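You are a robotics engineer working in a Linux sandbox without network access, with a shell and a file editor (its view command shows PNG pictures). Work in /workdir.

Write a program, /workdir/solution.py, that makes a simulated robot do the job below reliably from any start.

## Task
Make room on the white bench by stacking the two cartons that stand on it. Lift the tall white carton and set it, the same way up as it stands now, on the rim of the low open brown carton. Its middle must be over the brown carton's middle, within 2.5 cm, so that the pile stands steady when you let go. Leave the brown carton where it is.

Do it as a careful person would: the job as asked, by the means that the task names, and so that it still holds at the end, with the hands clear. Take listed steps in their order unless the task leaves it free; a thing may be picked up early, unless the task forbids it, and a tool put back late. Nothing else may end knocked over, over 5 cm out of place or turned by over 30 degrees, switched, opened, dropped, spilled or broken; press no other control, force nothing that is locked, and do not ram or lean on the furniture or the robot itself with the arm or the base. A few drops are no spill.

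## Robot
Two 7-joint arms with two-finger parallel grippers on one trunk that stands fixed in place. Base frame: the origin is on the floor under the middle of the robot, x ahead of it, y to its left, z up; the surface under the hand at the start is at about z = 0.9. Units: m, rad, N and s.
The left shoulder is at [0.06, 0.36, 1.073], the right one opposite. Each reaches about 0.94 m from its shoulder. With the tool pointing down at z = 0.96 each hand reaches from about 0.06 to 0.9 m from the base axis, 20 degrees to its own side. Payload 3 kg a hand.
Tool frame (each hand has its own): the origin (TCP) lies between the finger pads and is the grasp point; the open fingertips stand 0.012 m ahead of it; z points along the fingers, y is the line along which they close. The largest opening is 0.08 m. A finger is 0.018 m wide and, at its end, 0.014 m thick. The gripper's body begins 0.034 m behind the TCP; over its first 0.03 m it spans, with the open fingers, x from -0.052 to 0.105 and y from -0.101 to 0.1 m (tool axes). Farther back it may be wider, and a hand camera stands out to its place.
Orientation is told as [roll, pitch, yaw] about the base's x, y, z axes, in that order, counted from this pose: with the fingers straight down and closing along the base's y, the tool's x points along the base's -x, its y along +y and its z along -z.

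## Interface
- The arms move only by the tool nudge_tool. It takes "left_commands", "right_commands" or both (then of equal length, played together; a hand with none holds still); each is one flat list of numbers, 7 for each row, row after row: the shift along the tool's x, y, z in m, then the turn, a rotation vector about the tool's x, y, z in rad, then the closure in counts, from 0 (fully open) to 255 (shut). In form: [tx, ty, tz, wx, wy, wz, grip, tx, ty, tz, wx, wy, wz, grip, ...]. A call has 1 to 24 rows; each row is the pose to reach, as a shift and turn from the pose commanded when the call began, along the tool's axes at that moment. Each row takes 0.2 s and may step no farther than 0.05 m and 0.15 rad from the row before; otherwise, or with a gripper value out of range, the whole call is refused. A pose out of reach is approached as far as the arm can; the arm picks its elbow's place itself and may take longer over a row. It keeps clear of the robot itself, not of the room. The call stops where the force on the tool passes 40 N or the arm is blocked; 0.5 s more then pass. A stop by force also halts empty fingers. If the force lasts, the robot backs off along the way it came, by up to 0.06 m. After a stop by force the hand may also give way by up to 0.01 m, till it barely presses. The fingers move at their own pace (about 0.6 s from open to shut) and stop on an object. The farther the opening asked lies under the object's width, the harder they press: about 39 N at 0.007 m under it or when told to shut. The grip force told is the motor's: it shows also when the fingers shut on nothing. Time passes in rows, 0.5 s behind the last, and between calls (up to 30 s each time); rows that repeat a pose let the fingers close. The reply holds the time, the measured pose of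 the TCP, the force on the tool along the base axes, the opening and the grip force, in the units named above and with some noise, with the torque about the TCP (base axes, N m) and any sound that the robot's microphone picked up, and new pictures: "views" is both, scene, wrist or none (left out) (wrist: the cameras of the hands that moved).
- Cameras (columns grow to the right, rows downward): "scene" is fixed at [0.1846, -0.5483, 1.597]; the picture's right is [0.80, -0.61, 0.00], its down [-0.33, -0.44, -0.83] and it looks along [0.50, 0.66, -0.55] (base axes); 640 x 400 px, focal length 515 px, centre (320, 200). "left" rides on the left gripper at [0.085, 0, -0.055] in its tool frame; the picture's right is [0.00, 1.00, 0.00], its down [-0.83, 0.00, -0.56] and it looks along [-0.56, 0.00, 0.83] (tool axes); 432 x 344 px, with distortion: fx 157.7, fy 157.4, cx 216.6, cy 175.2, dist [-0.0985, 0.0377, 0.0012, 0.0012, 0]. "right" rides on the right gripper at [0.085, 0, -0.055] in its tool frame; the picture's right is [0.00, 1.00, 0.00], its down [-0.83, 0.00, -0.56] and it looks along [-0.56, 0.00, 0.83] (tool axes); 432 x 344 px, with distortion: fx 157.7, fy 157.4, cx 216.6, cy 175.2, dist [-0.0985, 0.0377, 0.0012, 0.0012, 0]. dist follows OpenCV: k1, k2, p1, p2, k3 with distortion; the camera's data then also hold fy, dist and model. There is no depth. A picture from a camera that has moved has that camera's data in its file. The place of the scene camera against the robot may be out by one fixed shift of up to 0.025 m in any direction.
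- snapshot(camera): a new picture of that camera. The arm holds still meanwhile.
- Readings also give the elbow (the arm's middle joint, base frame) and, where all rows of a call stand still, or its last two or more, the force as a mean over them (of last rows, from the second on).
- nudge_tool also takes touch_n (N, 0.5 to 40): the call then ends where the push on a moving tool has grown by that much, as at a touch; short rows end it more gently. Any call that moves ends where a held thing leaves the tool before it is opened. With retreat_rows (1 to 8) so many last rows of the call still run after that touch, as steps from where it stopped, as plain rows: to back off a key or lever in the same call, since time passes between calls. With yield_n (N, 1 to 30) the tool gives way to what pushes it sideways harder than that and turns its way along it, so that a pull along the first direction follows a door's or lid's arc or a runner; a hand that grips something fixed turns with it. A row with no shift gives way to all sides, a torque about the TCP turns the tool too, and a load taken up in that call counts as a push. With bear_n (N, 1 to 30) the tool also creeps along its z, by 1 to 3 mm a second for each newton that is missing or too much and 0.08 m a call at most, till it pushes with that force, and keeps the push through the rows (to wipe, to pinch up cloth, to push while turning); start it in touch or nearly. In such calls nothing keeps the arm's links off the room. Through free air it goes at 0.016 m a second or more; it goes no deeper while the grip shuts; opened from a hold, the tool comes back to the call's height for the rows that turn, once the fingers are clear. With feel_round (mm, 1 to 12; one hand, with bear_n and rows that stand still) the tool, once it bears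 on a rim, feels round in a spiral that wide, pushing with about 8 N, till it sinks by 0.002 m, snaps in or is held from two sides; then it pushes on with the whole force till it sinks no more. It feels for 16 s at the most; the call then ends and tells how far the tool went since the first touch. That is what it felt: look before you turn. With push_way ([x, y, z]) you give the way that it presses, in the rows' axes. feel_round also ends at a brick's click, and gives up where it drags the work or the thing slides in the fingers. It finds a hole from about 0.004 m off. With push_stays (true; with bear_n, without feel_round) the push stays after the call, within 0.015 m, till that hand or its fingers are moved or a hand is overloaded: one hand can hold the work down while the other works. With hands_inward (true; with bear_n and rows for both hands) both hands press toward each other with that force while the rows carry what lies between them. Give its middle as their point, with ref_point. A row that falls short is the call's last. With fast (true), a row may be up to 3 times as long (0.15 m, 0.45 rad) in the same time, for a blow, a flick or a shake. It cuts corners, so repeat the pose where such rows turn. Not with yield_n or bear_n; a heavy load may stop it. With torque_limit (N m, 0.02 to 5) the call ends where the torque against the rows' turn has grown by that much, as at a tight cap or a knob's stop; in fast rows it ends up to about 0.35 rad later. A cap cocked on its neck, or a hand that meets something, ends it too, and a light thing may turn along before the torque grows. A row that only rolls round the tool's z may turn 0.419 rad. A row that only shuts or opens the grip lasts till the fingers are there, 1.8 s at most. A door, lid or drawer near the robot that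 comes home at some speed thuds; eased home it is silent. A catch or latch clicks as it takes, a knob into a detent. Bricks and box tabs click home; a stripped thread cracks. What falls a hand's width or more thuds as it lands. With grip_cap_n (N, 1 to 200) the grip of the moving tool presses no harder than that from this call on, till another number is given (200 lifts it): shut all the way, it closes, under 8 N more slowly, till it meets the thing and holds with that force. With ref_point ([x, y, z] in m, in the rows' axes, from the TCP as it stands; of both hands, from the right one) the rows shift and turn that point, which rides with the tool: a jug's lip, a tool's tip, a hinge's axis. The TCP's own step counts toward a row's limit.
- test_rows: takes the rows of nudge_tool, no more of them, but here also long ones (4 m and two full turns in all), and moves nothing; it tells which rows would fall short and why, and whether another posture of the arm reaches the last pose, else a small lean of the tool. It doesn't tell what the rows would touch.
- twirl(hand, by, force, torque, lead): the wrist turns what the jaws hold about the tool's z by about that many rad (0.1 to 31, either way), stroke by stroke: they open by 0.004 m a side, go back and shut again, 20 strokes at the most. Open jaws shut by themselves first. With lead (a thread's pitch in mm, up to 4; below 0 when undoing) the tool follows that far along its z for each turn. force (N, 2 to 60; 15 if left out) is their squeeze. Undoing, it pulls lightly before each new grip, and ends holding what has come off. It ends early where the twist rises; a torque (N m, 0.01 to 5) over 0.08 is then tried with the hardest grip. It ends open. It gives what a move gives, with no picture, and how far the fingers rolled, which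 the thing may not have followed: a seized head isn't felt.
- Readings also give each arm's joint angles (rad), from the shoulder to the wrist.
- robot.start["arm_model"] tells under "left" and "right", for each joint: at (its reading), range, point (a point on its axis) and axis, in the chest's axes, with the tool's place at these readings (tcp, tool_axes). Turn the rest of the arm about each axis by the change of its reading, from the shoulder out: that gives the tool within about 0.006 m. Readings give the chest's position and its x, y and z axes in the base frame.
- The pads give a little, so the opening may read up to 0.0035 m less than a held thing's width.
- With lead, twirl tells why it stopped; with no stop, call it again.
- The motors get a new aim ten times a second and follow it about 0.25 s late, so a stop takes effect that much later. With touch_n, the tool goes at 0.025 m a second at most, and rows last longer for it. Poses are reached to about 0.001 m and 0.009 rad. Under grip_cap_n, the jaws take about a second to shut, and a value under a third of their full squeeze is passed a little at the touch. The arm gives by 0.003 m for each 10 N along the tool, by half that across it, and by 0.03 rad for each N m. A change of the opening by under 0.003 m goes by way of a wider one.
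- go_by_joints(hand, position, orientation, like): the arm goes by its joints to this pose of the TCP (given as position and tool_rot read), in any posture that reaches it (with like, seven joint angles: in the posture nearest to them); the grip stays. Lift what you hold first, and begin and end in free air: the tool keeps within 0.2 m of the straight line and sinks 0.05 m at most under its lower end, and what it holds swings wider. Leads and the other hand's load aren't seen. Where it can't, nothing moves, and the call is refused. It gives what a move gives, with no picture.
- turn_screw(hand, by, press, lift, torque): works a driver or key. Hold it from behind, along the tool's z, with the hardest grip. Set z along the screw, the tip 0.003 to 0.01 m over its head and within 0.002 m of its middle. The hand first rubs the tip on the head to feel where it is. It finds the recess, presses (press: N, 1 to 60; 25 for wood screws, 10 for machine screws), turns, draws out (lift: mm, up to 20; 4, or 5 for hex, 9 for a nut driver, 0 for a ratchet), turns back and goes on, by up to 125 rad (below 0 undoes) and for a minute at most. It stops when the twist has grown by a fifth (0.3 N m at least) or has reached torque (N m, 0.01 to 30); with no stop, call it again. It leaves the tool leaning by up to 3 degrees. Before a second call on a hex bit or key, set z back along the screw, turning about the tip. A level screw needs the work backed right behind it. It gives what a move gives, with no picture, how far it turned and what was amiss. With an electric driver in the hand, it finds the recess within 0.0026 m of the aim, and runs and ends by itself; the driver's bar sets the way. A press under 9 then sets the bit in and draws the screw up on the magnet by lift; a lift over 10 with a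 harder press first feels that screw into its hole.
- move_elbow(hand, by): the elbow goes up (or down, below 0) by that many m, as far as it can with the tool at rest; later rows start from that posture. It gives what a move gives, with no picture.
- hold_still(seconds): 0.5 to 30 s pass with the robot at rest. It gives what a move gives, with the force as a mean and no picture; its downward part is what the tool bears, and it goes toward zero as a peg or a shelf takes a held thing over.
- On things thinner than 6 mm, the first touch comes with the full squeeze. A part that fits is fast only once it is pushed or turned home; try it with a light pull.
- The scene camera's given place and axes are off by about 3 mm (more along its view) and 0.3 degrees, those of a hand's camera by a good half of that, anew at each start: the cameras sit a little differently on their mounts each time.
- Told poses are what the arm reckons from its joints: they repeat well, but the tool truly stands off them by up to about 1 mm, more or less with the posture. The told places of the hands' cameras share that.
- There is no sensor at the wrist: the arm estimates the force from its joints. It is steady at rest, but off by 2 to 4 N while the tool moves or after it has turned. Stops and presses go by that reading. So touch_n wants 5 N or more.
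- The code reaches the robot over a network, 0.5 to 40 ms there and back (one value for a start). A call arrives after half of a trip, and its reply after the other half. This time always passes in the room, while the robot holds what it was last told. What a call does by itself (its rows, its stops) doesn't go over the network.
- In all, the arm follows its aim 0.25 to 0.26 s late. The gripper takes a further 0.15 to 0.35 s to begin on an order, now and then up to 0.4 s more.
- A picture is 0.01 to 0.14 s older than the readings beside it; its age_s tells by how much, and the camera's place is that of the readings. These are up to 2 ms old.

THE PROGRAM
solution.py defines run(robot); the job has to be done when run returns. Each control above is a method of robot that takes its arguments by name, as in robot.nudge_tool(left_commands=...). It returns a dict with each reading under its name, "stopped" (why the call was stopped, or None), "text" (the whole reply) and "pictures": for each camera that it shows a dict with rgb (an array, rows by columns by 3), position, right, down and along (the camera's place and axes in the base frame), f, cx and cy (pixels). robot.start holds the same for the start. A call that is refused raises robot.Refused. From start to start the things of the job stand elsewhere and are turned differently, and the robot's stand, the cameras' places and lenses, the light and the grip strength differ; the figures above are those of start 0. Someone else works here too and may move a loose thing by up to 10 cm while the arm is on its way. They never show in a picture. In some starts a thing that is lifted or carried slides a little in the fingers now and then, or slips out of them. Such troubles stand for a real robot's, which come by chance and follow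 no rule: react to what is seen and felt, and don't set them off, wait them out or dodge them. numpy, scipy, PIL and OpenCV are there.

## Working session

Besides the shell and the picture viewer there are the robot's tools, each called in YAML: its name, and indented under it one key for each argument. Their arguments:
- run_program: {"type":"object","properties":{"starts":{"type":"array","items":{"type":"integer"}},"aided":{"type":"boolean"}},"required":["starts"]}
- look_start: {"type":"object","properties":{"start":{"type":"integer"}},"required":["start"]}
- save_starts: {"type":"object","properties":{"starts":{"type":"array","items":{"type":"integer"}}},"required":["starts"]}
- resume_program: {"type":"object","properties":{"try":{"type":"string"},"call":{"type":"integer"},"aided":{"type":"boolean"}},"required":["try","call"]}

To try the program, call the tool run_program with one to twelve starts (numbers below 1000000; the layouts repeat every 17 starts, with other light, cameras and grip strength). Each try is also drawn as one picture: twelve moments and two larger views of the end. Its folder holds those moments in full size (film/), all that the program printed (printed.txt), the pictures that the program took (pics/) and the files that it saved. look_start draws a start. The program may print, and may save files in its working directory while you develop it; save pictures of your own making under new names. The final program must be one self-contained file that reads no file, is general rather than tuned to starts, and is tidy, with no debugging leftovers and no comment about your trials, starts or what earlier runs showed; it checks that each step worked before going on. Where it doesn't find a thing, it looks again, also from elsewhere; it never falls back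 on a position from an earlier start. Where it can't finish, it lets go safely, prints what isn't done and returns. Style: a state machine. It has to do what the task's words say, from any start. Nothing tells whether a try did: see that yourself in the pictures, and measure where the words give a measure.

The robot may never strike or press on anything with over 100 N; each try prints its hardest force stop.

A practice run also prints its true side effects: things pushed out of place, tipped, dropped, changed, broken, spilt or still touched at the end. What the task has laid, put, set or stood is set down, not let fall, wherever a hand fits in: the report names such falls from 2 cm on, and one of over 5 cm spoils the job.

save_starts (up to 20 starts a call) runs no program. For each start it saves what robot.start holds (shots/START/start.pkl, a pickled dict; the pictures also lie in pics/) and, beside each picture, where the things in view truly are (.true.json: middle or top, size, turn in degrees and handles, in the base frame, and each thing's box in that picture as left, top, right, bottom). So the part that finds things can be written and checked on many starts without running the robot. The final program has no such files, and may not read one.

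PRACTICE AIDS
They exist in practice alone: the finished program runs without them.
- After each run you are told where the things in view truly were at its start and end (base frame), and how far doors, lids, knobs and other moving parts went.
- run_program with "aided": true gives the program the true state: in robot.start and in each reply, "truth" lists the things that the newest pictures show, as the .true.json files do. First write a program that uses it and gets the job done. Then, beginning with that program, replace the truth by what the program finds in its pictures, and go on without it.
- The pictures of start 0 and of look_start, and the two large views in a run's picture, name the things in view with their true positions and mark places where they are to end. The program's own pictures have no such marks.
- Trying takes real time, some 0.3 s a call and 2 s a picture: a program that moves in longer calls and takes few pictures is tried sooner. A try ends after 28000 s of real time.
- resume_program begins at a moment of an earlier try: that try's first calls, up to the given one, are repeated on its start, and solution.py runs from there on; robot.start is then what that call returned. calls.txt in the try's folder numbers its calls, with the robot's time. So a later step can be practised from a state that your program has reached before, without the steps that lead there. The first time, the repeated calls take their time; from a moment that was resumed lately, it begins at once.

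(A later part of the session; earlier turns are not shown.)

```bash
cd /workdir; cat src/20_plan.py src/30_arms.py
```

```text
# ------------------------------------------------------------------ planning

FLANGE_BACK, WRIST_OFFSET = 0.207, 0.088     # from the TCP back to the wrist's centre
UPPER_ARM, FOREARM = 0.3266, 0.3928
MAX_STRETCH = 0.708
TWIST_RANGE = {"left": (-3.45, 1.9), "right": (-1.9, 3.45)}
CARRY_GAP = 0.045                            # between the carton's foot and the rim
PRELOAD = 0.006                              # how far a front pinch and a brace are each told inward


@dataclass
class Grip:
    """One hand's poses in the white carton's frame."""
    hover: np.ndarray       # clear of the carton
    ready: np.ndarray       # in place, not yet touching
    hold: np.ndarray
    pinches: bool           # False: it braces a wall with shut fingers
    cost: float

    def slid_to(self, tool):
        """This grip, square on its wall, but slid and turned along the wall as the tool is."""
        normal = self.hold[:3, 1] if self.pinches else np.array([0.0, 1.0, 0.0])
        shift = tool[:3, 3] - self.hold[:3, 3]
        angle = Rotation.from_matrix(tool[:3, :3] @ self.hold[:3, :3].T).as_rotvec() @ normal
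        hold = pose(tool[:3, 3] - normal * (shift @ normal), turn(normal, angle) @ self.hold[:3, :3])
        return Grip(hold, hold, hold, self.pinches, 0.0)


def pinch(edge, axes, depth, cost, preload=0.0):
    ready = pose(edge + depth * axes[:, 2], axes)
    return Grip(shifted(ready, -(depth + 0.035) * axes[:, 2]), ready, shifted(ready, [0, -preload, 0]), True, cost)


def side_pinches(side):
    """Pinches on a side wall's sloping edge, next to the roof, where the weight hangs."""
    grips = []
    for lean, depth, cost in ((25, 0.029, 0.0), (12, 0.029, 0.5), (0, 0.029, 1.2), (33, 0.025, 0.8)):
        axes = turn([-1, 0, 0], np.radians(lean))
        edge = np.array([side * (HALF_W - WALL / 2), 0, HEIGHT]) + 0.02 * axes[:, 1]
        grips.append(pinch(edge, axes @ turn(UP, np.pi / 2) @ TOOL_DOWN, depth, cost + 0.5))
        if lean <= 25:
            grips.append(pinch(edge, axes @ turn(UP, -np.pi / 2) @ TOOL_DOWN, depth, cost))
    return grips


def front_pinches():
    edge = np.array([0, HALF_D - WALL / 2, FRONT_H])
    return [pinch(edge, turn(UP, heading) @ turn([0, 1, 0], np.radians(lean)) @ TOOL_DOWN, depth, cost, PRELOAD)
            for heading in (0, np.pi) for lean, depth, cost in ((0, 0.029, 0.0), (12, 0.023, 1.0))]


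def back_braces():
    """Fingertips high on the back wall: sagging about the front pinch wedges the carton."""
    grips = []
    for (lean, roll, height, cost), heading in itertools.product(
            ((33, 0, 0.172, 0.0), (45, 25, 0.165, 0.7), (45, -25, 0.165, 0.7)), (1, -1)):
        axes = (turn([0, 1, 0], np.radians(roll)) @ turn([1, 0, 0], np.radians(lean))
                @ turn(UP, heading * np.pi / 2) @ TOOL_DOWN)
        tip = axes @ [np.sign(axes[1, 0]) * 0.009, 0, 0.012]
        touch = pose(np.array([0, -HALF_D, height]) - tip, axes)
        grips.append(Grip(shifted(touch, [0, -0.035, 0.06]), shifted(touch, [0, -0.015, 0]),
                          shifted(touch, [0, PRELOAD, 0]), False, cost + (0.3 if heading < 0 else 0)))
    return grips


# Each way to hold: its cost, then the choices of the left hand and of the right.
WAYS_TO_HOLD = [(0.0, side_pinches(1), side_pinches(-1)), (0.0, side_pinches(-1), side_pinches(1)),
                (2.0, front_pinches(), back_braces()), (2.0, back_braces(), front_pinches())]


def lean_and_heading(axes):
    """A tool's orientation as a turn about the vertical, followed by a lean."""
    z, x = axes[..., 2], axes[..., 0]
    level = x - (x[..., 2] / (z[..., 2] - 1))[..., None] * (z - UP)
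    lean = np.cross(-UP, z)
    sine = norm(lean, axis=-1, keepdims=True)
    return lean * np.arctan2(sine, -z[..., 2:]) / (sine + 1e-12), np.arctan2(-level[..., 1], -level[..., 0])


class Reach:
    """What the arms can do, from their lengths; poses may come in arrays."""

    def __init__(self, start):
        chest = np.array(start["chest position"])
        self.shoulder = {h: chest + start["arm_model"][h]["point"][0] for h in HANDS}

    def wrist(self, hand, tool):
        z = tool[..., :3, 2]
        arm = tool[..., :3, 3] - FLANGE_BACK * z - self.shoulder[hand]
        across = arm - z * (arm * z).sum(-1, keepdims=True)
        return self.shoulder[hand] + arm - WRIST_OFFSET * unit(across)

    def stretch(self, hand, tool):
        return norm(self.wrist(hand, tool) - self.shoulder[hand], axis=-1)

    def bearing(self, hand, tool):
        arm = tool[..., :3, 3] - FLANGE_BACK * tool[..., :3, 2] - self.shoulder[hand]
        return np.arctan2(arm[..., 1], arm[..., 0])

    def twist(self, hand, tool):
        """About how far the last joint is turned."""
        middle = np.mean(TWIST_RANGE[hand])
        return middle + wrap(lean_and_heading(tool[..., :3, :3])[1] - self.bearing(hand, tool) - middle)

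    def strain(self, hand, tools):
        """A cost for passing through these poses in turn (last axis); infinite if out of reach."""
        stretch, twist = self.stretch(hand, tools), np.unwrap(self.twist(hand, tools))
        spare = np.minimum(twist.min(-1) - TWIST_RANGE[hand][0], TWIST_RANGE[hand][1] - twist.max(-1))
        cost = (np.maximum(0, stretch.max(-1) - 0.65) / 0.03) ** 2 + 2 * np.maximum(0, 0.4 - spare)
        return np.where((stretch.max(-1) < MAX_STRETCH) & (stretch.min(-1) > 0.25) & (spare > 0), cost, np.inf)

    def balls(self, hand, tool):
        """The forearm and hand as balls, with the elbow up: centres and radii."""
        wrist, shoulder = self.wrist(hand, tool), self.shoulder[hand]
        span = norm(wrist - shoulder, axis=-1, keepdims=True)
        along = (wrist - shoulder) / span
        foot = (span ** 2 + UPPER_ARM ** 2 - FOREARM ** 2) / (2 * span)
        rise = np.sqrt(np.maximum(0, UPPER_ARM ** 2 - foot ** 2))
        elbow = shoulder + foot * along + rise * unit(UP - along * along[..., 2:])
        arm = np.stack([elbow + s * (wrist - elbow) for s in np.linspace(0, 1, 6)], -2)
        hand_points = np.einsum("...ij,kj->...ki", tool[..., :3, :3], HAND_BALLS[:, :3]) + tool[..., None, :3, 3]
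        return np.concatenate([arm, hand_points], -2), np.r_[[0.07] * 6, HAND_BALLS[:, 3]]

    def arms_gap(self, tools):
        (a, ra), (b, rb) = (self.balls(h, tools[h]) for h in HANDS)
        return (norm(a[..., None, :] - b[..., None, :, :], axis=-1) - ra[:, None] - rb).min()

    def free_path(self, hand, a, b, steps):
        """Poses from a to b, turning the way that the last joint allows."""
        leans = [lean_and_heading(t[:3, :3])[0] for t in (a, b)]
        headings = [self.twist(hand, t) + self.bearing(hand, t) for t in (a, b)]
        return [pose(a[:3, 3] + s * (b[:3, 3] - a[:3, 3]),
                     turn(leans[0] + s * (leans[1] - leans[0]), 1)
                     @ turn(UP, headings[0] + s * (headings[1] - headings[0])) @ TOOL_DOWN)
                for s in np.arange(1, steps + 1) / steps]


HAND_BALLS = np.array([[0, 0, -0.24, 0.06], [0, 0, -0.18, 0.055], [0, 0, -0.12, 0.055],
                       [0, -0.065, -0.07, 0.038], [0, 0.065, -0.07, 0.038], [0, 0, -0.07, 0.045],
                       [0.085, 0, -0.058, 0.024], [0, -0.047, -0.008, 0.02], [0, 0.047, -0.008, 0.02]])


def distance_from_carton(carton, points):
    """About how far points lie outside the white carton's hull."""
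    x, y, z = np.moveaxis(transform(inv(carton), points), -1, 0)
    return np.max([abs(x) - HALF_W, abs(y) - HALF_D, z - HEIGHT,
                   (z - HEIGHT) * np.cos(SLOPE) + y * np.sin(SLOPE)], 0)


def subdivided(poses, steps):
    return [poses[0]] + [between(a, b, s) for a, b in zip(poses, poses[1:])
                         for s in np.arange(1, steps + 1) / steps]


def distance_from_posts(posts, centres, radii):
    """The least room between the balls (last two axes) and the posts."""
    if not len(posts):
        return np.full(centres.shape[:-3], np.inf)
    apart = centres[..., None, :] - posts
    apart[..., 2] = np.maximum(apart[..., 2], 0)
    return (norm(apart, axis=-1).min(-1) - radii).min((-1, -2))


def crowding(room, least, ample):
    """A cost for having little room; infinite if there is too little."""
    return np.where(room > least, (2 * np.maximum(0, ample - room) / (ample - least)) ** 2, np.inf)


def levelled(carton):
    """The carton upright, at the height of its foot's highest corner."""
    return standing(*carton[:2, 3], transform(carton, FOOT)[:, 2].max(), yaw_of(carton))


@dataclass
class Route:
    """How the carton travels: it is drawn toward the robot while low, and turns while high."""
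    turn: float
    draw: float
    cost: float

    def poses(self, white, goal):
        """Where it is, level just off its support, at the top of the lift, over the goal, and there."""
        x, y, z = levelled(white)[:3, 3]
        yaw, high = yaw_of(white), goal[2] + CARRY_GAP
        return [white, standing(x, y, min(high, z + 0.02), yaw), standing(x - self.draw, y, high, yaw),
                standing(goal[0], goal[1], high, yaw + self.turn), standing(*goal, yaw + self.turn)]


ROUTES = [Route(np.radians(t), d, abs(t) / 45 + 12 * d) for t in range(-75, 76, 15) for d in (0, 0.05, 0.1)]


@dataclass
class Plan:
    grips: dict
    route: Route

    def tools(self, carton, which="hold"):
        return {h: carton @ getattr(g, which) for h, g in self.grips.items()}


def ranked_plans(reach, white, brown, posts, ways):
    """Grips and routes that the arms should manage, the most comfortable first."""
    rim, routes, paths = transform(brown, RIM), [], []
    for route in ROUTES:
        poses = route.poses(white, rim.mean(0))
        gaps = [gap(transform(p, FOOT), rim) for p in subdivided(poses[:3], 3)]
        if route.draw == 0 or min(gaps) > max(0, min(0.03, gaps[0] - 0.001)):
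            routes.append(route)
            paths.append(subdivided(poses, 2))
    paths = np.array(paths)
    route_costs = [route.cost + crowding(min(distance_from_carton(p, posts).min(initial=1) for p in path), -0.02, 0.03)
                   for route, path in zip(routes, paths)]
    found = []
    for base_cost, *choices in ways:
        tools, costs = {}, {}
        for hand, grips in zip(HANDS, choices):
            tools[hand] = np.array([np.concatenate([paths[:, :1] @ g.hover, paths @ g.hold, paths[:, -1:] @ g.hover], 1)
                                    for g in grips])
            costs[hand] = np.array([g.cost + reach.strain(hand, t)
                                    + crowding(distance_from_posts(posts, *reach.balls(hand, t)), 0.0, 0.04)
                                    for g, t in zip(grips, tools[hand])])
        for k, route in enumerate(routes):
            for pair in itertools.product(*(np.argsort(costs[h][:, k])[:4] for h in HANDS)):
                cost = base_cost + route_costs[k] + sum(costs[h][i, k] for h, i in zip(HANDS, pair))
                if np.isfinite(cost):
                    cost += crowding(reach.arms_gap({h: tools[h][i, k] for h, i in zip(HANDS, pair)}), 0.02, 0.09)
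                    found.append((cost, Plan({h: grips[i] for h, grips, i in zip(HANDS, choices, pair)}, route)))
    return [plan for cost, plan in sorted(found, key=lambda item: item[0]) if np.isfinite(cost)]


def gate(reach, hand, outside, hover, white):
    """A pose above hover, which a hand reaches from outside without brushing the carton."""
    top = transform(white, WHITE.points)[:, 2].max()
    for rise in (0.1, 0.07, 0.04, 0.0):
        above = shifted(hover, max(0.0, top + rise - hover[2, 3]) * UP)
        centres, radii = reach.balls(hand, np.array(reach.free_path(hand, outside, above, 12)))
        if reach.stretch(hand, above) < MAX_STRETCH and (distance_from_carton(white, centres) - radii).min() > -0.005:
            return above
    return None

# -------------------------------------------------------------------- motion

OPEN, SHUT = 0, 255
ROWS_PER_CALL = 20


class Arms:
    """Moves both hands together and keeps track of the poses they were told."""

    def __init__(self, robot):
        self.robot, self.reading = robot, robot.start
        self.reach = Reach(robot.start)
        self.closure = {h: OPEN for h in HANDS}
        self.told = {h: self.measured(h) for h in HANDS}

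    def measured(self, hand):
        axes = Rotation.from_euler("xyz", self.reading[hand + "_tool_rot"]).as_matrix() @ TOOL_DOWN
        return pose(self.reading[hand + "_position"], axes)

    def width(self, hand):
        return self.reading[hand + "_grip_width"]

    def force(self, hand):
        return np.array(self.reading.get(hand + "_mean force", self.reading[hand + "_wrist_force"]))

    def rows(self, paths):
        commands = {}
        for hand, path in paths.items():
            rows, last = [], np.zeros(3)
            for tool in path:
                step = inv(self.told[hand]) @ tool
                spin = Rotation.from_matrix(step[:3, :3]).as_rotvec()
                if norm(spin - last) > np.pi:
                    spin -= 2 * np.pi * unit(spin)
                rows += [*step[:3, 3], *spin, self.closure[hand]]
                last = spin
            commands[hand + "_commands"] = [float(v) for v in rows]
        return commands

    def can_follow(self, paths):
        reply = self.robot.test_rows(**self.rows(paths))
        return not any("short" in key for key in reply)

    def follow(self, paths, **options):
        """Play the poses, one a row.  Returns why that ended early, or None."""
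        for first in range(0, len(next(iter(paths.values()))), ROWS_PER_CALL):
            part = {h: path[first:first + ROWS_PER_CALL] for h, path in paths.items()}
            self.reading = self.robot.nudge_tool(**self.rows(part), **options)
            trouble = self.reading["stopped"]
            for hand, path in part.items():
                distance, angle = difference(self.measured(hand), path[-1])
                if not trouble and (distance > 0.012 or angle > 0.08):
                    trouble = f"the {hand} hand fell short"
            for hand, path in part.items():
                self.told[hand] = self.measured(hand) if trouble else path[-1]
            if trouble:
                return trouble
        return None

    def go(self, targets, stride=0.04, **options):
        """Move empty hands in straight lines.  The news that they have lost a thing doesn't stop them."""
        def paths(steps):
            return {h: self.reach.free_path(h, self.told[h], tool, steps) for h, tool in targets.items()}
        for _ in range(3):
            trouble = self.follow(paths(row_count(paths(8), stride, 8)), **options)
            if "left the tool" not in (trouble or ""):
                break
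        return trouble

    def carrying_paths(self, start, end, holds, stride):
        """Paths that take a thing from start to end, while the hands come to these holds on it."""
        def paths(steps):
            frames = subdivided([start, end], steps)
            return {h: [f @ g for f, g in zip(frames, subdivided([inv(start) @ self.told[h], hold], steps))]
                    for h, hold in holds.items()}
        return {h: path[1:] for h, path in paths(row_count(paths(8), stride, 8)).items()}

    def set_fingers(self, closures):
        self.closure.update(closures)
        return self.follow({h: [self.told[h]] * 2 for h in closures})

    def rest(self, seconds=0.5):
        self.reading = self.robot.hold_still(seconds=seconds)


def row_count(paths, stride, parts):
    """How many rows these paths need, which are divided into that many even parts."""
    need = 1.0
    for path in paths.values():
        distance, angle = np.max([difference(a, b) for a, b in zip(path, path[1:])], 0) * parts
        need = max(need, distance / stride, angle / min(0.13, 4 * stride))
    return int(np.ceil(need))
```

```bash
cd /workdir; cat src/35_eyes.py; sed -n 1,260p src/40_job.py
```

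```text
def hand_solids(width):
    """The gripper's body and fingers, in the tool's frame."""
    inner = width / 2 - 0.003
    fingers = [[(inner, -0.035), (inner + 0.032, -0.035), (inner + 0.018, 0.014), (inner, 0.014)],
               [(-inner - 0.032, -0.035), (-inner, -0.035), (-inner, 0.014), (-inner - 0.018, 0.014)]]
    return [box((-0.04, 0.031), (-0.105, 0.105), (-0.11, -0.037))] + [prism(f, 0, -0.012, 0.012) for f in fingers]


def limb(a, b, radius=0.07):
    axes = Rotation.align_vectors([b - a], [UP])[0].as_matrix()
    return placed([box((-radius, radius), (-radius, radius), (-radius, norm(b - a) + radius))],
                  pose(a, axes))


def robot_solids(reach, tools, widths, elbows, camera):
    """The parts of the robot that can hide things from a camera."""
    solids = []
    for hand, tool in tools.items():
        solids += placed(hand_solids(widths[hand]), tool)
        if hand != camera:
            wrist, flange = reach.wrist(hand, tool), transform(tool, [0, 0, -FLANGE_BACK])
            solids += placed([box((0.03, 0.11), (-0.025, 0.025), (-0.1, -0.035)),
                              box((-0.055, 0.055), (-0.055, 0.055), (-0.2, -0.1))], tool)
            solids += limb(flange, wrist, 0.06) + limb(wrist, elbows[hand]) + limb(elbows[hand], reach.shoulder[hand])
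    return solids


class Eyes:
    """Takes the pictures, and learns how far the scene camera stands from its given place."""

    def __init__(self, robot, arms):
        self.robot, self.arms = robot, arms
        self.evidence = np.zeros(len(SHIFTS))
        self.views = {}

    def look(self):
        arms = self.arms
        state = ({h: arms.measured(h) for h in HANDS}, {h: arms.width(h) for h in HANDS},
                 {h: np.array(arms.reading[h + "_elbow"]) for h in HANDS})
        self.views = {camera: View(self.robot.snapshot(camera=camera)["pictures"][camera],
                                   robot_solids(arms.reach, *state, camera)) for camera in (*HANDS, "scene")}
        self.scene_place = self.views["scene"].eye.copy()

    def trusted(self):
        """The last views; that of the scene camera only once its place is known."""
        if self.evidence.max() < 50:
            return [self.views[h] for h in HANDS]
        self.views["scene"].eye = self.scene_place + SHIFTS[self.evidence.argmax()]
        return list(self.views.values())

    def calibrate(self, white, brown):
        if self.evidence.max() < 80:
            self.views["scene"].eye = self.scene_place
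            self.evidence += shift_evidence(self.views["scene"], [(WHITE, white), (BROWN, brown)])

    def follow(self, shape, expected, others, freedom=LEVEL):
        """A sighting of a shape close to where it is expected."""
        return fit(shape, expected, self.trusted(), others, freedom)

    def best_of(self, shape, frames, others, freedom, pivot=None):
        return max((fit(shape, frame, self.trusted(), others, freedom, pivot) for frame in frames), key=merit)

    def in_hands(self, expected, others, places, freedom):
        """The white carton, held at two places of its own: as expected, unless it has clearly slid."""
        frames = [expected]
        for a, b in (places, places[::-1]):
            axis = np.cross(UP, b - a) / norm(b - a) ** 2
            frames += [expected @ pose(a, turn(axis, sunk)) @ pose(-a) for sunk in (0.012, 0.026)]
        still = fit(WHITE, expected, self.trusted(), others, STILL)
        slid = self.best_of(WHITE, frames, others, freedom, np.mean(places, 0))
        return slid if slid.merit > 1.15 * still.merit else still

    def search(self, shape, heights, others):
        """The best sighting of an upright shape anywhere, with its foot at one of these heights."""
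        frames = [frame for z in heights for frame in guesses(shape, z, self.trusted(), others, 5)]
        return self.best_of(shape, frames, others, LEVEL)

    def hunt(self, shape, around, others, pivot, shifts, turns):
        """The best sighting of a shape that may have shifted, and turned about a point of its own."""
        frames = tumbled(shape, around, pivot, shifts, turns, self.trusted())
        return self.best_of(shape, frames, others, FREE if any(turns[:2]) else LEVEL)


# ------------------------------------------------------------------- the job

def lookout(x, y, z, yaw=0):
    """Mirrored poses of the two hands, fingers down."""
    return {hand: pose([x, side * y, z], turn(UP, -side * np.radians(yaw)) @ TOOL_DOWN)
            for hand, side in zip(HANDS, (1, -1))}


LOOKOUTS = [lookout(0.42, 0.26, 1.38), lookout(0.36, 0.34, 1.42, 25), lookout(0.52, 0.2, 1.42),
            lookout(0.33, 0.17, 1.36)]
CENTRED = 0.016             # what is accepted of the 0.025 allowed, leaving the rest to the cameras' error
CONVINCING, CREDIBLE = 0.58, 0.48       # shares of the white carton's edges that the pictures must show
MAX_TRIES, MAX_MISHAPS, MAX_REGRIPS = 8, 8, 2


class Job:
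    """The state machine.  Each state is a method that returns the next, or None at the end.

    The plain way is survey, choose, approach, grip, carry, lower, release, withdraw,
    survey, inspect.  A mishap with the carton in hand leads to rescue, and from there
    on by regrasp, reroute, turn_back or lay_down.
    """

    def __init__(self, robot):
        self.robot, self.arms = robot, Arms(robot)
        self.eyes, self.reach = Eyes(robot, self.arms), self.arms.reach
        self.white = self.brown = None              # the cartons' poses as last seen
        self.brown_merit = 0.0
        self.posts = np.empty((0, 3))
        self.grips, self.route, self.blocked_routes = {}, None, []
        self.aim = None                             # the goal that the route was chosen for
        self.origin = None                          # where the carried carton can be put back
        self.waypoints, self.trail, self.returning = [], [], False
        self.tries = self.mishaps = self.regrips = 0
        self.failure = None

    def run(self):
        state = self.survey
        while state:
            try:
                state = state()
            except self.robot.Refused as refusal:
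                state = None if self.failure else self.give_up(f"the robot refused a move ({refusal})")

    # -- what is known

    @property
    def goal(self):
        return self.brown[:3, 3] + RIM_H * UP

    def offset(self):
        return norm((transform(self.white, [0, 0, HEIGHT / 2]) - self.goal)[:2])

    def goal_moved(self):
        return norm(self.goal - self.aim) > 0.012

    def support(self):
        """The height of the bench or the rim, if the white carton stands flat on it."""
        corners = transform(self.white, FOOT)[:, 2]
        heights = [BENCH_Z, self.goal[2]] if self.offset() < LOW_HALF_W else [BENCH_Z]
        return next((z for z in heights if abs(corners - z).max() < 0.011), None)

    def on_carton(self, hand):
        """The pose that a hand is told, in the white carton's frame."""
        return inv(self.white) @ self.arms.told[hand]

    def slide(self, hand):
        """How far the carton has sunk in a hand."""
        return self.on_carton(hand)[2, 3] - self.grips[hand].hold[2, 3]

    def pinching(self):
        """The hands that feel a wall between their fingers."""
        return [h for h, g in self.grips.items()
                if g.pinches and self.arms.closure[h] == SHUT and self.arms.width(h) > WALL / 2]

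    def holders(self):
        """The pinching hands, and with them a hand that is seen to brace its wall."""
        pinching = self.pinching()
        return pinching + [h for h, g in self.grips.items()
                           if pinching and not g.pinches and self.arms.closure[h] == SHUT and self.slide(h) < 0.04]

    def loose_hands(self):
        return [h for h in HANDS if h not in self.holders()]

    def barely_held(self):
        return any(self.slide(h) > 0.033 for h in HANDS)

    # -- looking

    def white_sightings(self, others):
        """Sightings of the white carton, from where it should be to ever wider searches."""
        pinching, places = self.pinching(), {h: self.on_carton(h)[:3, 3] for h in HANDS}
        if self.loose_hands():
            yield self.eyes.follow(WHITE, self.white, others, FREE)
        else:
            yield self.eyes.in_hands(self.white, others, list(places.values()), PINCHED if len(pinching) == 2 else FREE)
        for hand in pinching:
            yield self.eyes.hunt(WHITE, self.white, others, places[hand], [0.015, 0.015, 0.025], [0.55, 0.55, 0.25])
        if not pinching:
            yield self.eyes.search(WHITE, [BENCH_Z, self.goal[2]], others)
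            fallen = standing(*self.white[:2, 3], min(self.white[2, 3], BENCH_Z + RIM_H / 2), yaw_of(self.white))
            yield self.eyes.hunt(WHITE, fallen, others, HEIGHT / 2 * UP, [0.08, 0.08, 0.05], [0.45, 0.45, 0.35])

    def see_white(self):
        """Update the white carton's pose from the last pictures.  Returns whether it was found."""
        others, best = placed(BROWN.solids, self.brown), None
        for seen in self.white_sightings(others):
            best = max(best or seen, seen, key=merit)
            if best.edges > CONVINCING:
                break
        if best.edges < CREDIBLE or best.merit < 1.5:
            return False
        self.white = best.frame
        if not self.pinching() and self.support():
            upright = standing(*self.white[:2, 3], self.support(), yaw_of(self.white))
            self.white = self.eyes.follow(WHITE, upright, others).frame
        return True

    def see_brown(self):
        """Update the brown carton's pose, if the last pictures show it better than before, or elsewhere."""
        eyes, others = self.eyes, placed(WHITE.solids, self.white)
        seen = eyes.follow(BROWN, self.brown, others)
        if seen.sharp and seen.merit > self.brown_merit and difference(seen.frame, self.brown)[0] < 0.014:
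            self.brown, self.brown_merit = seen.frame, seen.merit
        amiss = misfit(BROWN, self.brown, eyes.trusted(), others)
        if amiss > 0.14:
            seen = max(seen, eyes.search(BROWN, [BENCH_Z], others),
                       eyes.hunt(BROWN, self.brown, others, np.zeros(3), [0.1, 0.1, 0], [0, 0, 0.4]), key=merit)
            if seen.sharp and seen.merit > 1 and misfit(BROWN, seen.frame, eyes.trusted(), others) < 0.7 * amiss - 0.06:
                self.brown, self.brown_merit = seen.frame, seen.merit

    def find_cartons(self):
        """Find both cartons in the last pictures.  Returns whether that worked."""
        if self.white is not None:
            found = self.see_white()
            self.see_brown()
            return found
        white = self.eyes.search(WHITE, [BENCH_Z], [])
        brown = self.eyes.search(BROWN, [BENCH_Z], placed(WHITE.solids, white.frame))
        if white.merit > 2 and brown.merit > 1:
            self.white, self.brown, self.brown_merit = white.frame, brown.frame, brown.merit
        return self.white is not None

    # -- moving

    def can_carry(self, plan, start, lead_in):
        """Have the robot check a plan, after the given poses that lead to its grips."""
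        route = subdivided(plan.route.poses(start, self.goal), 2)
        return self.arms.can_follow({h: lead_in[h] + [p @ g.hold for p in route] + [route[-1] @ g.hover]
                                     for h, g in plan.grips.items()})

    def present_grips(self):
        """The holders' grips as they have come to lie."""
        return {h: self.grips[h].slid_to(self.on_carton(h)) for h in self.holders()}

    def find_route(self):
        """Choose a route from where the carton is, for the grips in use.  Returns whether there is one."""
        grips, start = {**self.grips, **self.present_grips()}, levelled(self.white)
        lead_in = {h: [self.white @ g.hover, self.white @ g.hold] if h in self.loose_hands()
                   else [self.arms.told[h]] * 2 for h, g in grips.items()}
        plans = ranked_plans(self.reach, start, self.brown, self.posts, [(0, *([grips[h]] for h in HANDS))])
        self.route = next((plan.route for plan in self.untried_first(plans)[:10] if self.can_carry(plan, start, lead_in)), None)
        self.aim = self.goal
        return self.route is not None

    def untried_first(self, plans):
        return sorted(plans, key=lambda plan: plan.route in self.blocked_routes)

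    def set_out(self):
        """Lay the route out in stages, each short enough to check by sight."""
        poses = self.route.poses(self.white, self.goal)
        self.waypoints, self.returning = [poses[1]], False
        for a, b in zip(poses[1:3], poses[2:4]):
            distance, angle = difference(a, b)
            self.waypoints += subdivided([a, b], int(np.ceil(max(distance / 0.09, angle / 0.4) - 0.02)))[1:]

    def move_carton(self, target, stride, **options):
        """Take the carton from where it was last seen to the target, and look where it is then.

        Returns what ended the move early, or None.
        """
        arms = self.arms
        paths = arms.carrying_paths(self.white, target, {h: g.hold for h, g in self.present_grips().items()}, stride)
        if not arms.can_follow(paths):
            return "out of reach"
        hand = self.pinching()[0]
        in_hand = inv(self.on_carton(hand))
        trouble = arms.follow(paths, **options)
        self.white = arms.told[hand] @ in_hand if trouble else target
        if not self.loose_hands():
            self.eyes.look()
            self.see_white()
        if self.barely_held():
            arms.rest()
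        return trouble

    def allow_sag(self, expected):
        """Go on from the expected pose if the carton is near it: evening out a sag walks a brace up its wall."""
        distance, angle = difference(self.white, expected)
        if distance < 0.012 and angle < 0.055:
            self.white = expected

    def draw_back(self, hands):
        """Take hands out the way they came in."""
        if hands:
            self.arms.go({h: self.arms.told[h] @ inv(self.grips[h].ready) @ self.grips[h].hover for h in hands}, 0.02)

    # -- states

    def survey(self):
        """Find both cartons from above, and from other places if need be."""
        for tools in LOOKOUTS:
            self.arms.go(tools)
            self.eyes.look()
            self.posts = np.unique(np.vstack([self.posts, find_posts([self.eyes.views[h] for h in HANDS])]), axis=0)
            if self.find_cartons():
                self.eyes.calibrate(self.white, self.brown)
                return self.inspect if self.support() == self.goal[2] else self.choose
        return self.give_up("the cartons were not found")

    def choose(self):
        """Pick grips and a route that the robot can follow, and go above the carton."""
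        arms = self.arms
        self.tries += 1
        if self.tries > MAX_TRIES:
            return self.give_up("it was tried too often")
        plans = ranked_plans(self.reach, self.white, self.brown, self.posts, WAYS_TO_HOLD)
        for plan in self.untried_first(plans)[:40]:
            hovers = plan.tools(self.white, "hover")
            above = {h: gate(self.reach, h, arms.told[h], hovers[h], self.white) for h in HANDS}
            if all(tool is not None for tool in above.values()) and self.can_carry(
                    plan, self.white, {h: self.reach.free_path(h, arms.told[h], above[h], 5) + [hovers[h]] for h in HANDS}):
                self.grips, self.route, self.aim, self.trail = plan.grips, plan.route, self.goal, []
                return self.withdraw if arms.go(above) else self.approach
        return self.give_up("no way was found to reach both cartons")

    def approach(self):
        """Bring the loose hands to their grips by stages, looking before each."""
        for stage, options in (("hover", {"stride": 0.03}), ("ready", {"stride": 0.01, "touch_n": 12})):
            before = self.white
            self.eyes.look()
            found = self.see_white()
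            if not found or difference(before, self.white)[0] > 0.02:
                break
            self.see_brown()
            self.eyes.calibrate(self.white, self.brown)
            if self.arms.go({h: self.white @ getattr(self.grips[h], stage) for h in self.loose_hands()}, **options):
                break
        else:
            return self.grip
        return self.rescue if self.holders() else self.withdraw

    def grip(self):
        """Shut the fingers and press the brace home; feel that each hand has its wall."""
        arms, hands, expected = self.arms, self.loose_hands(), self.white
        self.origin = self.white if self.support() else None
        arms.set_fingers({h: SHUT for h in hands})
        if not all(WALL / 2 < arms.width(h) < 3 * WALL for h in hands if self.grips[h].pinches):
```

```bash
cd /workdir; sed -n '261,$p' src/40_job.py; cat dev/harness.py; cat dev/edit.py
```

```text
            return self.rescue
        for brace in (h for h in hands if not self.grips[h].pinches):
            idle = arms.force(brace)
            arms.go({h: self.white @ g.hold for h, g in {**self.present_grips(), brace: self.grips[brace]}.items()},
                    0.005)
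            if (idle - arms.force(brace)) @ self.white[:3, 1] < 4:
                return self.rescue
        self.eyes.look()
        if not self.see_white() or self.loose_hands():
            return self.rescue
        self.see_brown()
        self.allow_sag(expected)
        if self.goal_moved():
            return self.reroute
        self.set_out()
        return self.carry

    def carry(self):
        """One stage of the way, then a look at both cartons."""
        target = self.waypoints.pop(0)
        trouble = self.move_carton(target, 0.02)
        if trouble and not self.loose_hands():
            self.blocked_routes.append(self.route)
        if trouble or self.loose_hands():
            return self.rescue
        if not self.returning:
            near_origin = self.origin is not None and len(self.trail) < len(self.waypoints)
            if self.barely_held() and near_origin and self.regrips < MAX_REGRIPS:
                self.regrips += 1
                return self.turn_back
            self.trail.append(target)
            self.see_brown()
            if self.goal_moved():
                return self.reroute
        if not self.waypoints:
            return self.lower
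        self.allow_sag(target)
        return self.carry

    def lower(self):
        """Set the carton down by touch, and see that it stands."""
        target = self.origin if self.returning else standing(*self.goal, yaw_of(self.white))
        if self.move_carton(shifted(target, 0.018 * UP), 0.01):
            return self.rescue
        for _ in range(3):
            if self.loose_hands():
                break
            self.move_carton(shifted(target, -0.015 * UP), 0.004, touch_n=10)
            if self.support() and not self.loose_hands():
                return self.release
        return self.rescue

    def release(self):
        """Ease the brace off, then open the pinches."""
        arms = self.arms
        for hand, grip in self.grips.items():
            if not grip.pinches:
                arms.go({hand: arms.told[hand] @ inv(grip.hold) @ grip.ready}, 0.005)
        arms.set_fingers({h: OPEN for h, g in self.grips.items() if g.pinches})
        return self.withdraw

    def withdraw(self):
        """Take both hands off the carton and up above it."""
        arms = self.arms
        self.draw_back(HANDS)
        self.eyes.look()
        self.see_white()
        self.see_brown()
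        above = {h: gate(self.reach, h, LOOKOUTS[0][h], arms.told[h], self.white) for h in HANDS}
        arms.go({h: shifted(arms.told[h], 0.06 * UP) if tool is None else tool for h, tool in above.items()})
        arms.closure = {h: OPEN for h in HANDS}
        return None if self.failure else self.survey

    def inspect(self):
        """Look under the white carton from the side, to see that the pile is centred."""
        arms = self.arms
        hand = max(HANDS, key=lambda h: norm(self.goal - self.reach.shoulder[h]))
        x, y, _ = self.goal - self.reach.shoulder[hand]
        tool = standing(*self.goal, np.arctan2(y, x)) @ pose([-0.33, 0, 0.11], turn([0, -1, 0], 0.5) @ TOOL_DOWN)
        home = arms.told[hand]
        path = self.reach.free_path(hand, home, tool, 8)
        centres, radii = self.reach.balls(hand, np.array(path))
        room = min((distance_from_carton(self.white, centres) - radii).min(), distance_from_posts(self.posts, centres, radii))
        if room > 0.03 and arms.can_follow({hand: path}):
            arms.go({hand: tool})
            self.eyes.look()
            self.see_white()
            self.see_brown()
            arms.go({hand: home})
        return None if self.support() == self.goal[2] and self.offset() < CENTRED else self.choose

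    def rescue(self):
        """After a mishap: see where the carton has come to be, and which hands still have it."""
        self.mishaps += 1
        self.arms.rest()
        self.eyes.look()
        found = self.see_white()
        if not self.holders() or (found and self.support()):
            return self.release
        self.see_brown()
        if self.mishaps > MAX_MISHAPS:
            return self.lay_down
        if self.loose_hands():
            return self.regrasp if found else self.lay_down
        return self.lay_down if self.returning else self.reroute

    def regrasp(self):
        """The carton hangs from one hand: make the other ready to take its wall again."""
        hands = self.loose_hands()
        self.arms.go({h: self.arms.told[h] @ pose([0, 0, -0.025]) for h in hands}, 0.02)
        self.arms.set_fingers({h: OPEN for h in hands})
        return self.approach if self.find_route() else self.lay_down

    def reroute(self):
        """Find a new route with the carton in hand."""
        if self.find_route():
            self.set_out()
            return self.carry
        if self.support():
            return self.release
        return self.lay_down if self.origin is None else self.turn_back

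    def turn_back(self):
        """Take the carton back to where it stood, to grip it anew."""
        self.waypoints, self.trail, self.returning = self.trail[::-1], [], True
        return self.carry if self.waypoints else self.lower

    def lay_down(self):
        """Lower the carton where it is, until something bears it."""
        arms, holds = self.arms, {h: self.grips[h].hold for h in self.holders()}
        self.draw_back(self.loose_hands())
        flat = standing(*self.white[:2, 3], BENCH_Z - 0.01, yaw_of(self.white))
        if holds:
            arms.follow(arms.carrying_paths(self.white, flat, holds, 0.005), touch_n=9)
        return self.release

    def give_up(self, reason):
        """Returns the state from which to end with the hands clear."""
        self.failure = reason
        return self.lay_down if self.grips and SHUT in self.arms.closure.values() else None


def run(robot):
    job = Job(robot)
    job.run()
    if job.failure:
        print(f"Not done: the white carton is not known to stand centred on the brown one, as {job.failure}.")
    else:
        print(f"The white carton stands on the brown one, {job.offset() * 1000:.0f} mm from its middle.")


# ---- dev harness
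import pickle as _pk, time as _time
def _log(*a):
    with open('log.txt','a') as f: print(*a,file=f)
def _f(T):
    if T is None: return '-'
    r=Rotation.from_matrix(turn(UP,-yaw_of(T))@T[:3,:3]).as_rotvec()
    c=transform(T,[0,0,.109])
    return '(%.3f %.3f z%.3f y%.1f t%.1f,%.1f)'%(c[0],c[1],T[2,3],np.degrees(yaw_of(T)),*np.degrees(r[:2]))
def _desc(p):
    def g(x):
        for w,(c,a,b) in enumerate(WAYS_TO_HOLD):
            if any(x is y for y in a): return 'way%d L%d'%(w,[x is y for y in a].index(True))
            if any(x is y for y in b): return 'R%d'%[x is y for y in b].index(True)
    return '%s %s %s'%(g(p.grips['left']),g(p.grips['right']),p.route and 'turn %d draw %.2f'%(round(np.degrees(p.route.turn)),p.route.draw))
class _Rec:
    def __init__(s,robot): s._r=robot; s.start=robot.start; s.Refused=robot.Refused; s.n=0; s.known={}; s.rec=[]; s.last=robot.start
    def __getattr__(s,name):
        def call(**k):
            r=getattr(s._r,name)(**k); s.n+=1
            s.known.update({t['name']:t for t in r.get('truth',[])})
            s.rec.append((s.n,name,k,{a:b for a,b in r.items() if a!='pictures'}))
            _pk.dump(s.rec,open('rec.pkl','wb'))
            if name=='test_rows': 'short' in r['text'] and _log('   #%d test'%s.n,r['text'][:150].replace('\n',' '))
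            elif name!='snapshot':
                snd=[v for a,v in r.items() if 'sound' in a or 'heard' in a]
                _log('   #%d t%.1f %s'%(s.n,r['clock'],name[:5]),*['%s %.1f'%(np.round(r[h+'_wrist_force']).astype(int).tolist(),r[h+'_grip_width']*1000) for h in HANDS],(r['stopped'] or '')[:110],*snd)
            elif k['camera']=='scene' and s.known:
                w,b=s.known.get('narrow parts carton'),s.known.get('small carton')
                if w and b: _log('   #%d TRUE'%s.n,w['centre'],w['yaw'],'tilt',w['tilt'],'foot',w['foot_top_z'][0],'| b',b['centre'][:2],b['yaw'])
            return r
        return call
def _wrap(cls,name,show):
    f=getattr(cls,name)
    def g(s,*a,**k):
        r=f(s,*a,**k); show(s,r,a,k); return r
    g.__name__=name; setattr(cls,name,g)
_depth=[0]
def _sight(tag):
    def show(s,r,a,k):
        if _depth[0]==0: _log('     %s %s %s e%.2f c%.2f n%d m%.1f d%.1f v%d'%(tag,a[0].colour,_f(r.frame),r.edges,r.colours,r.votes,r.merit,r.doubt[:2].max()*1000,len(s.trusted())))
    return show
_wrap(Eyes,'follow',_sight('follow'))
_wrap(Eyes,'in_hands',lambda s,r,a,k:_sight('follow')(s,r,(WHITE,),k))
for _n in ('search','hunt'):
  if hasattr(Eyes,_n):
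    def _mk(_s,_n):
        def _search(s,*a,**k):
            _depth[0]+=1; r=_s(s,*a,**k); _depth[0]-=1; _sight(_n)(s,r,a,k); return r
        return _search
    setattr(Eyes,_n,_mk(getattr(Eyes,_n),_n))
_wrap(Eyes,'calibrate',lambda s,r,a,k:_log('     shift',(SHIFTS[s.evidence.argmax()]*1000).round(),round(s.evidence.max())))
for _n in ('survey','choose','approach','grip','carry','lower','release','withdraw','inspect','rescue','regrasp','reroute','turn_back','lay_down'):
    _wrap(Job,_n,(lambda n:lambda s,r,a,k:_log('%s -> %s'%(n,getattr(r,'__name__',r)),_desc(s) if n in('choose','regrasp','reroute') and s.grips else '',
        {h:round(s.slide(h)*1000) for h in HANDS} if n in('carry','grip','lower','rescue') else '', 'offset %.1f'%(s.offset()*1000) if n in('inspect','lower') else ''))(_n))
_run=run
def run(robot):
    t=_time.time(); _run(_Rec(robot)); _log('real time %.0f'%(_time.time()-t))
def sub(p,*pairs):
    s=open(p).read()
    for a,b in pairs:
        assert s.count(a)==1,(p,a,s.count(a)); s=s.replace(a,b)
    open(p,'w').write(s)
def cut(p,a,b,new=''):
    s=open(p).read(); i=s.index(a); j=s.index(b,i); open(p,'w').write(s[:i]+new+s[j:])
```

```bash
cd /workdir; ls runs | tail -12; cat dev/short.sh; cat runs/017_start66/log.txt | cut -c1-170 | head -120
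```

```text
016_start55
016_start56
016_start59
016_start60
016_start65
016_start66
017_start53
017_start54
017_start57
017_start59
017_start60
017_start66
#!/bin/bash
grep -v "follow brown\|shift \|follow white" /workdir/runs/$1/log.txt | cut -c1-150 | awk '/TRUE/{t=$0; sub(/^ *#[0-9]+ TRUE/,"",t); last=t; next} /->/{print $0, "|", substr(last,1,50); next} {print}' | sed 's/  */ /g'
   #1 t1.4 nudge [0, 1, -2] 80.0 [1, 0, 0] 80.0 
   #4 TRUE [0.745, -0.143, 1.009] 51.0 tilt 0 foot 0.9 | b [0.665, 0.173] 80.0
     search white (0.738 -0.145 z0.900 y49.6 t0.0,0.0) e0.44 c1.00 n164 m2.4 d0.8 v2
     search brown (0.663 0.171 z0.900 y78.7 t-0.0,0.0) e0.45 c1.00 n97 m2.0 d0.9 v2
     shift [  0.   2. -16.] 128
survey -> choose   
   #6 t8.7 nudge [-3, 0, 0] 80.0 [-1, 0, 0] 80.0 
   #7 t11.3 nudge [0, 1, -1] 80.0 [-1, 0, 0] 80.0 
choose -> approach way0 L6 R1 turn 30 draw 0.10  
   #10 TRUE [0.745, -0.143, 1.009] 51.0 tilt 0 foot 0.9 | b [0.665, 0.173] 80.0
     follow white (0.740 -0.146 z0.900 y50.5 t-0.3,0.8) e0.61 c1.00 n305 m6.3 d0.4 v3
     follow white (0.741 -0.144 z0.900 y50.8 t0.0,0.0) e0.59 c1.00 n306 m5.9 d0.3 v3
     follow brown (0.662 0.170 z0.900 y79.8 t-0.0,0.0) e0.51 c0.99 n121 m2.8 d0.6 v3
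     shift [  0.   2. -16.] 128
   #11 t13.2 nudge [-3, 0, -1] 80.0 [0, 0, 2] 80.0 
   #14 TRUE [0.745, -0.143, 1.009] 51.0 tilt 0 foot 0.9 | b [0.665, 0.173] 80.0
     follow white (0.742 -0.146 z0.899 y51.4 t-0.8,1.7) e0.57 c1.00 n238 m4.9 d0.4 v3
     search white (0.741 -0.144 z0.900 y50.8 t-0.0,0.0) e0.53 c1.00 n214 m4.1 d0.4 v3
     hunt white (0.743 -0.145 z0.899 y51.2 t-0.7,1.6) e0.57 c1.00 n242 m5.0 d0.4 v3
     follow white (0.742 -0.144 z0.900 y51.5 t-0.0,0.0) e0.52 c1.00 n214 m4.0 d0.4 v3
     follow brown (0.662 0.168 z0.900 y79.7 t-0.0,0.0) e0.58 c1.00 n107 m3.4 d0.6 v3
     shift [  0.   2. -16.] 128
   #15 t25.8 nudge [0, 1, -1] 80.0 [-1, 0, 0] 80.0 
approach -> grip   
   #16 t27.5 nudge [0, 3, 0] 2.9 [0, -1, 0] 2.9 
   #19 TRUE [0.744, -0.145, 1.009] 51.0 tilt 0 foot 0.9 | b [0.665, 0.173] 80.0
     follow white (0.748 -0.142 z0.900 y53.4 t-0.2,-3.0) e0.53 c1.00 n144 m3.4 d0.6 v3
     hunt white (0.749 -0.141 z0.898 y52.7 t-1.1,-3.2) e0.54 c1.00 n151 m3.6 d0.5 v3
     hunt white (0.739 -0.141 z0.910 y51.5 t-0.3,1.0) e0.58 c1.00 n99 m3.3 d0.9 v3
     follow brown (0.661 0.168 z0.900 y79.4 t-0.0,0.0) e0.75 c1.00 n78 m4.4 d0.6 v3
grip -> carry  {'left': -4, 'right': 10} 
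   #21 t36.6 nudge [0, 1, -8] 3.5 [1, -2, -1] 2.9 
   #24 TRUE [0.76, -0.135, 1.02] 53.0 tilt 4 foot 0.9 | b [0.665, 0.173] 80.0
     follow white (0.752 -0.131 z0.919 y53.5 t0.1,-2.3) e0.61 c1.00 n148 m4.4 d0.6 v3
     follow brown (0.661 0.168 z0.900 y79.4 t-0.0,0.0) e0.73 c1.00 n78 m4.3 d0.6 v3
carry -> carry  {'left': -1, 'right': 24} 
   #26 t39.0 nudge [1, 3, -8] 3.2 [0, -3, -2] 2.6 
   #29 TRUE [0.712, -0.14, 1.078] 53.0 tilt 3 foot 0.961 | b [0.665, 0.173] 80.0
     follow white (0.704 -0.137 z0.976 y52.7 t-0.0,-0.0) e0.60 c1.00 n159 m4.4 d0.3 v3
     follow brown (0.661 0.168 z0.900 y79.1 t-0.0,0.0) e0.70 c1.00 n90 m4.3 d0.5 v3
carry -> carry  {'left': -1, 'right': 24} 
   #31 t41.8 nudge [1, 0, 0] 0.0 [-1, -1, -1] 0.0 stopped in row 4 (right hand): the held thing left the tool; the commanded pose is now the measured one
carry -> rescue  {'left': -1, 'right': 25} 
   #32 t42.8 hold_ [1, 1, 0] 0.0 [-1, -1, -1] 0.0 
   #35 TRUE [0.568, -0.168, 1.009] 52.0 tilt 0 foot 0.9 | b [0.665, 0.173] 80.0
     follow white (0.655 -0.133 z1.020 y51.5 t-2.9,-0.7) e0.13 c0.27 n184 m-0.1 d1.6 v3
     search white (0.565 -0.170 z0.900 y53.3 t0.0,0.0) e0.57 c1.00 n232 m4.9 d0.5 v3
     hunt white (0.564 -0.165 z0.904 y52.2 t2.1,0.9) e0.60 c1.00 n229 m5.3 d0.6 v3
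     follow white (0.564 -0.170 z0.900 y53.3 t0.0,0.0) e0.57 c1.00 n232 m4.9 d0.5 v3
rescue -> release  {'left': 123, 'right': 149} 
   #36 t51.4 nudge [1, 1, 0] 80.0 [-1, -1, -1] 80.0 
release -> withdraw   
   #37 t52.8 nudge [2, 0, -2] 80.0 [1, -1, -1] 80.0 
   #40 TRUE [0.568, -0.168, 1.009] 52.0 tilt 0 foot 0.9 | b [0.665, 0.173] 80.0
     follow white (0.563 -0.170 z0.900 y52.6 t0.4,0.2) e0.51 c1.00 n298 m4.5 d0.5 v3
     search white (0.564 -0.169 z0.900 y52.6 t0.0,0.0) e0.51 c1.00 n298 m4.4 d0.4 v3
     hunt white (0.563 -0.171 z0.900 y52.7 t0.4,0.4) e0.53 c1.00 n298 m4.8 d0.5 v3
     follow white (0.564 -0.170 z0.900 y52.8 t0.0,0.0) e0.52 c1.00 n298 m4.6 d0.4 v3
     follow brown (0.661 0.168 z0.900 y79.6 t-0.0,0.0) e0.52 c1.00 n122 m3.0 d0.6 v3
   #41 t61.4 nudge [1, 0, 0] 80.0 [0, -2, -1] 80.0 
withdraw -> survey   
   #42 t66.1 nudge [2, 2, 1] 80.0 [0, -1, -2] 80.0 
   #43 t68.6 nudge [4, 0, 1] 80.0 [0, -1, -2] 80.0 
   #46 TRUE [0.568, -0.168, 1.009] 52.0 tilt 0 foot 0.9 | b [0.665, 0.173] 80.0
     follow white (0.563 -0.171 z0.899 y52.7 t0.2,0.1) e0.57 c1.00 n388 m6.3 d0.4 v3
     search white (0.563 -0.170 z0.900 y52.7 t0.0,0.0) e0.56 c1.00 n388 m6.1 d0.4 v3
     hunt white (0.562 -0.170 z0.899 y52.5 t0.7,0.1) e0.57 c1.00 n389 m6.3 d0.4 v3
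     follow white (0.563 -0.170 z0.900 y52.7 t0.0,0.0) e0.56 c1.00 n388 m6.1 d0.4 v3
     follow brown (0.661 0.169 z0.900 y79.2 t-0.0,0.0) e0.58 c1.00 n169 m4.3 d0.5 v3
     shift [  0.   2. -16.] 128
survey -> choose   
   #48 t81.7 nudge [2, 1, 1] 80.0 [-1, -2, 0] 80.0 
choose -> approach way0 L1 R1 turn 0 draw 0.00  
   #51 TRUE [0.568, -0.168, 1.009] 52.0 tilt 0 foot 0.9 | b [0.665, 0.173] 80.0
     follow white (0.562 -0.168 z0.901 y52.5 t0.9,0.1) e0.68 c1.00 n303 m7.5 d0.4 v3
     follow white (0.563 -0.169 z0.900 y52.7 t0.0,0.0) e0.66 c1.00 n299 m7.0 d0.3 v3
     follow brown (0.662 0.169 z0.900 y79.9 t-0.0,0.0) e0.67 c1.00 n106 m4.3 d0.5 v3
     shift [  0.   2. -16.] 128
   #52 t83.5 nudge [2, 2, 2] 80.0 [-1, -1, 0] 80.0 
   #55 TRUE [0.568, -0.168, 1.009] 52.0 tilt 0 foot 0.9 | b [0.665, 0.173] 80.0
     follow white (0.561 -0.168 z0.900 y52.1 t0.9,0.1) e0.66 c1.00 n239 m6.4 d0.5 v3
     follow white (0.562 -0.168 z0.900 y52.3 t0.0,0.0) e0.63 c1.00 n234 m5.8 d0.4 v3
     follow brown (0.662 0.169 z0.900 y79.9 t-0.0,0.0) e0.67 c1.00 n107 m4.4 d0.5 v3
     shift [  0.   2. -16.] 128
   #56 t87.2 nudge [0, -1, 0] 80.0 [1, 0, 0] 80.0 
approach -> grip   
   #57 t89.2 nudge [0, 0, -1] 2.9 [1, 0, 0] 2.9 
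   #60 TRUE [0.566, -0.171, 1.009] 52.0 tilt 0 foot 0.9 | b [0.665, 0.173] 80.0
     follow white (0.560 -0.171 z0.900 y52.3 t0.1,-0.4) e0.55 c1.00 n168 m3.9 d0.6 v3
     hunt white (0.559 -0.170 z0.900 y52.1 t1.2,-0.7) e0.56 c1.00 n169 m4.0 d0.6 v3
     hunt white (0.555 -0.167 z0.901 y49.9 t3.6,-0.3) e0.59 c1.00 n143 m4.0 d0.8 v3
     follow brown (0.661 0.168 z0.900 y79.6 t-0.0,0.0) e0.67 c1.00 n99 m4.2 d0.5 v3
grip -> carry  {'left': -2, 'right': 0} 
   #62 t98.3 nudge [4, -6, -4] 3.2 [-2, 2, -6] 3.2 
   #65 TRUE [0.558, -0.168, 1.037] 52.0 tilt 3 foot 0.92 | b [0.665, 0.173] 80.0
     follow white (0.548 -0.164 z0.928 y49.2 t0.2,0.1) e0.58 c1.00 n144 m4.0 d0.6 v3
     follow brown (0.661 0.168 z0.900 y79.7 t-0.0,0.0) e0.70 c1.00 n99 m4.5 d0.5 v3
carry -> carry  {'left': -2, 'right': 0} 
   #67 t100.5 nudge [2, -4, -5] 3.2 [-3, 4, -6] 3.2 
   #70 TRUE [0.559, -0.168, 1.084] 52.0 tilt 3 foot 0.968 | b [0.665, 0.173] 80.0
     follow white (0.550 -0.163 z0.977 y49.9 t0.1,-0.0) e0.53 c1.00 n147 m3.4 d0.4 v3
     hunt white (0.552 -0.168 z0.975 y51.6 t-2.6,-0.0) e0.66 c1.00 n171 m5.4 d0.5 v3
     follow brown (0.662 0.168 z0.900 y79.8 t-0.0,0.0) e0.71 c1.00 n98 m4.5 d0.5 v3
carry -> carry  {'left': -2, 'right': 0} 
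   #72 t107.6 nudge [4, -4, -5] 3.2 [-3, 3, -7] 3.2 
   #75 TRUE [0.559, -0.168, 1.132] 52.0 tilt 3 foot 1.015 | b [0.665, 0.173] 80.0
     follow white (0.549 -0.164 z1.024 y49.6 t0.0,-0.0) e0.56 c1.00 n150 m3.8 d0.6 v3
     hunt white (0.553 -0.168 z1.023 y51.8 t-2.3,0.0) e0.66 c1.00 n174 m5.4 d0.4 v3
     follow brown (0.662 0.169 z0.900 y79.8 t-0.0,0.0) e0.70 c1.00 n97 m4.4 d0.5 v3
carry -> carry  {'left': -2, 'right': 0} 
   #77 t114.3 nudge [4, -5, -2] 3.2 [-4, 2, -6] 3.2 
   #80 TRUE [0.586, -0.086, 1.132] 52.0 tilt 3 foot 1.015 | b [0.665, 0.173] 80.0
     follow white (0.576 -0.083 z1.023 y49.3 t0.2,0.2) e0.56 c1.00 n152 m3.9 d0.6 v3
     hunt white (0.580 -0.086 z1.023 y52.0 t-2.4,-0.0) e0.67 c1.00 n175 m5.5 d0.4 v3
     follow brown (0.662 0.168 z0.900 y79.5 t-0.0,0.0) e0.73 c1.00 n104 m4.9 d0.4 v3
carry -> carry  {'left': 1, 'right': 3} 
   #82 t121.6 nudge [0, -2, -2] 2.9 [-1, 1, -5] 2.9 
   #85 TRUE [0.61, 0.0, 1.136] 50.0 tilt 1 foot 1.025 | b [0.665, 0.173] 80.0
     follow white (0.603 -0.002 z1.027 y49.9 t-0.2,0.4) e0.63 c1.00 n180 m5.1 d0.5 v3
     follow brown (0.662 0.168 z0.900 y79.8 t-0.0,0.0) e0.61 c1.00 n83 m3.3 d0.7 v3
```

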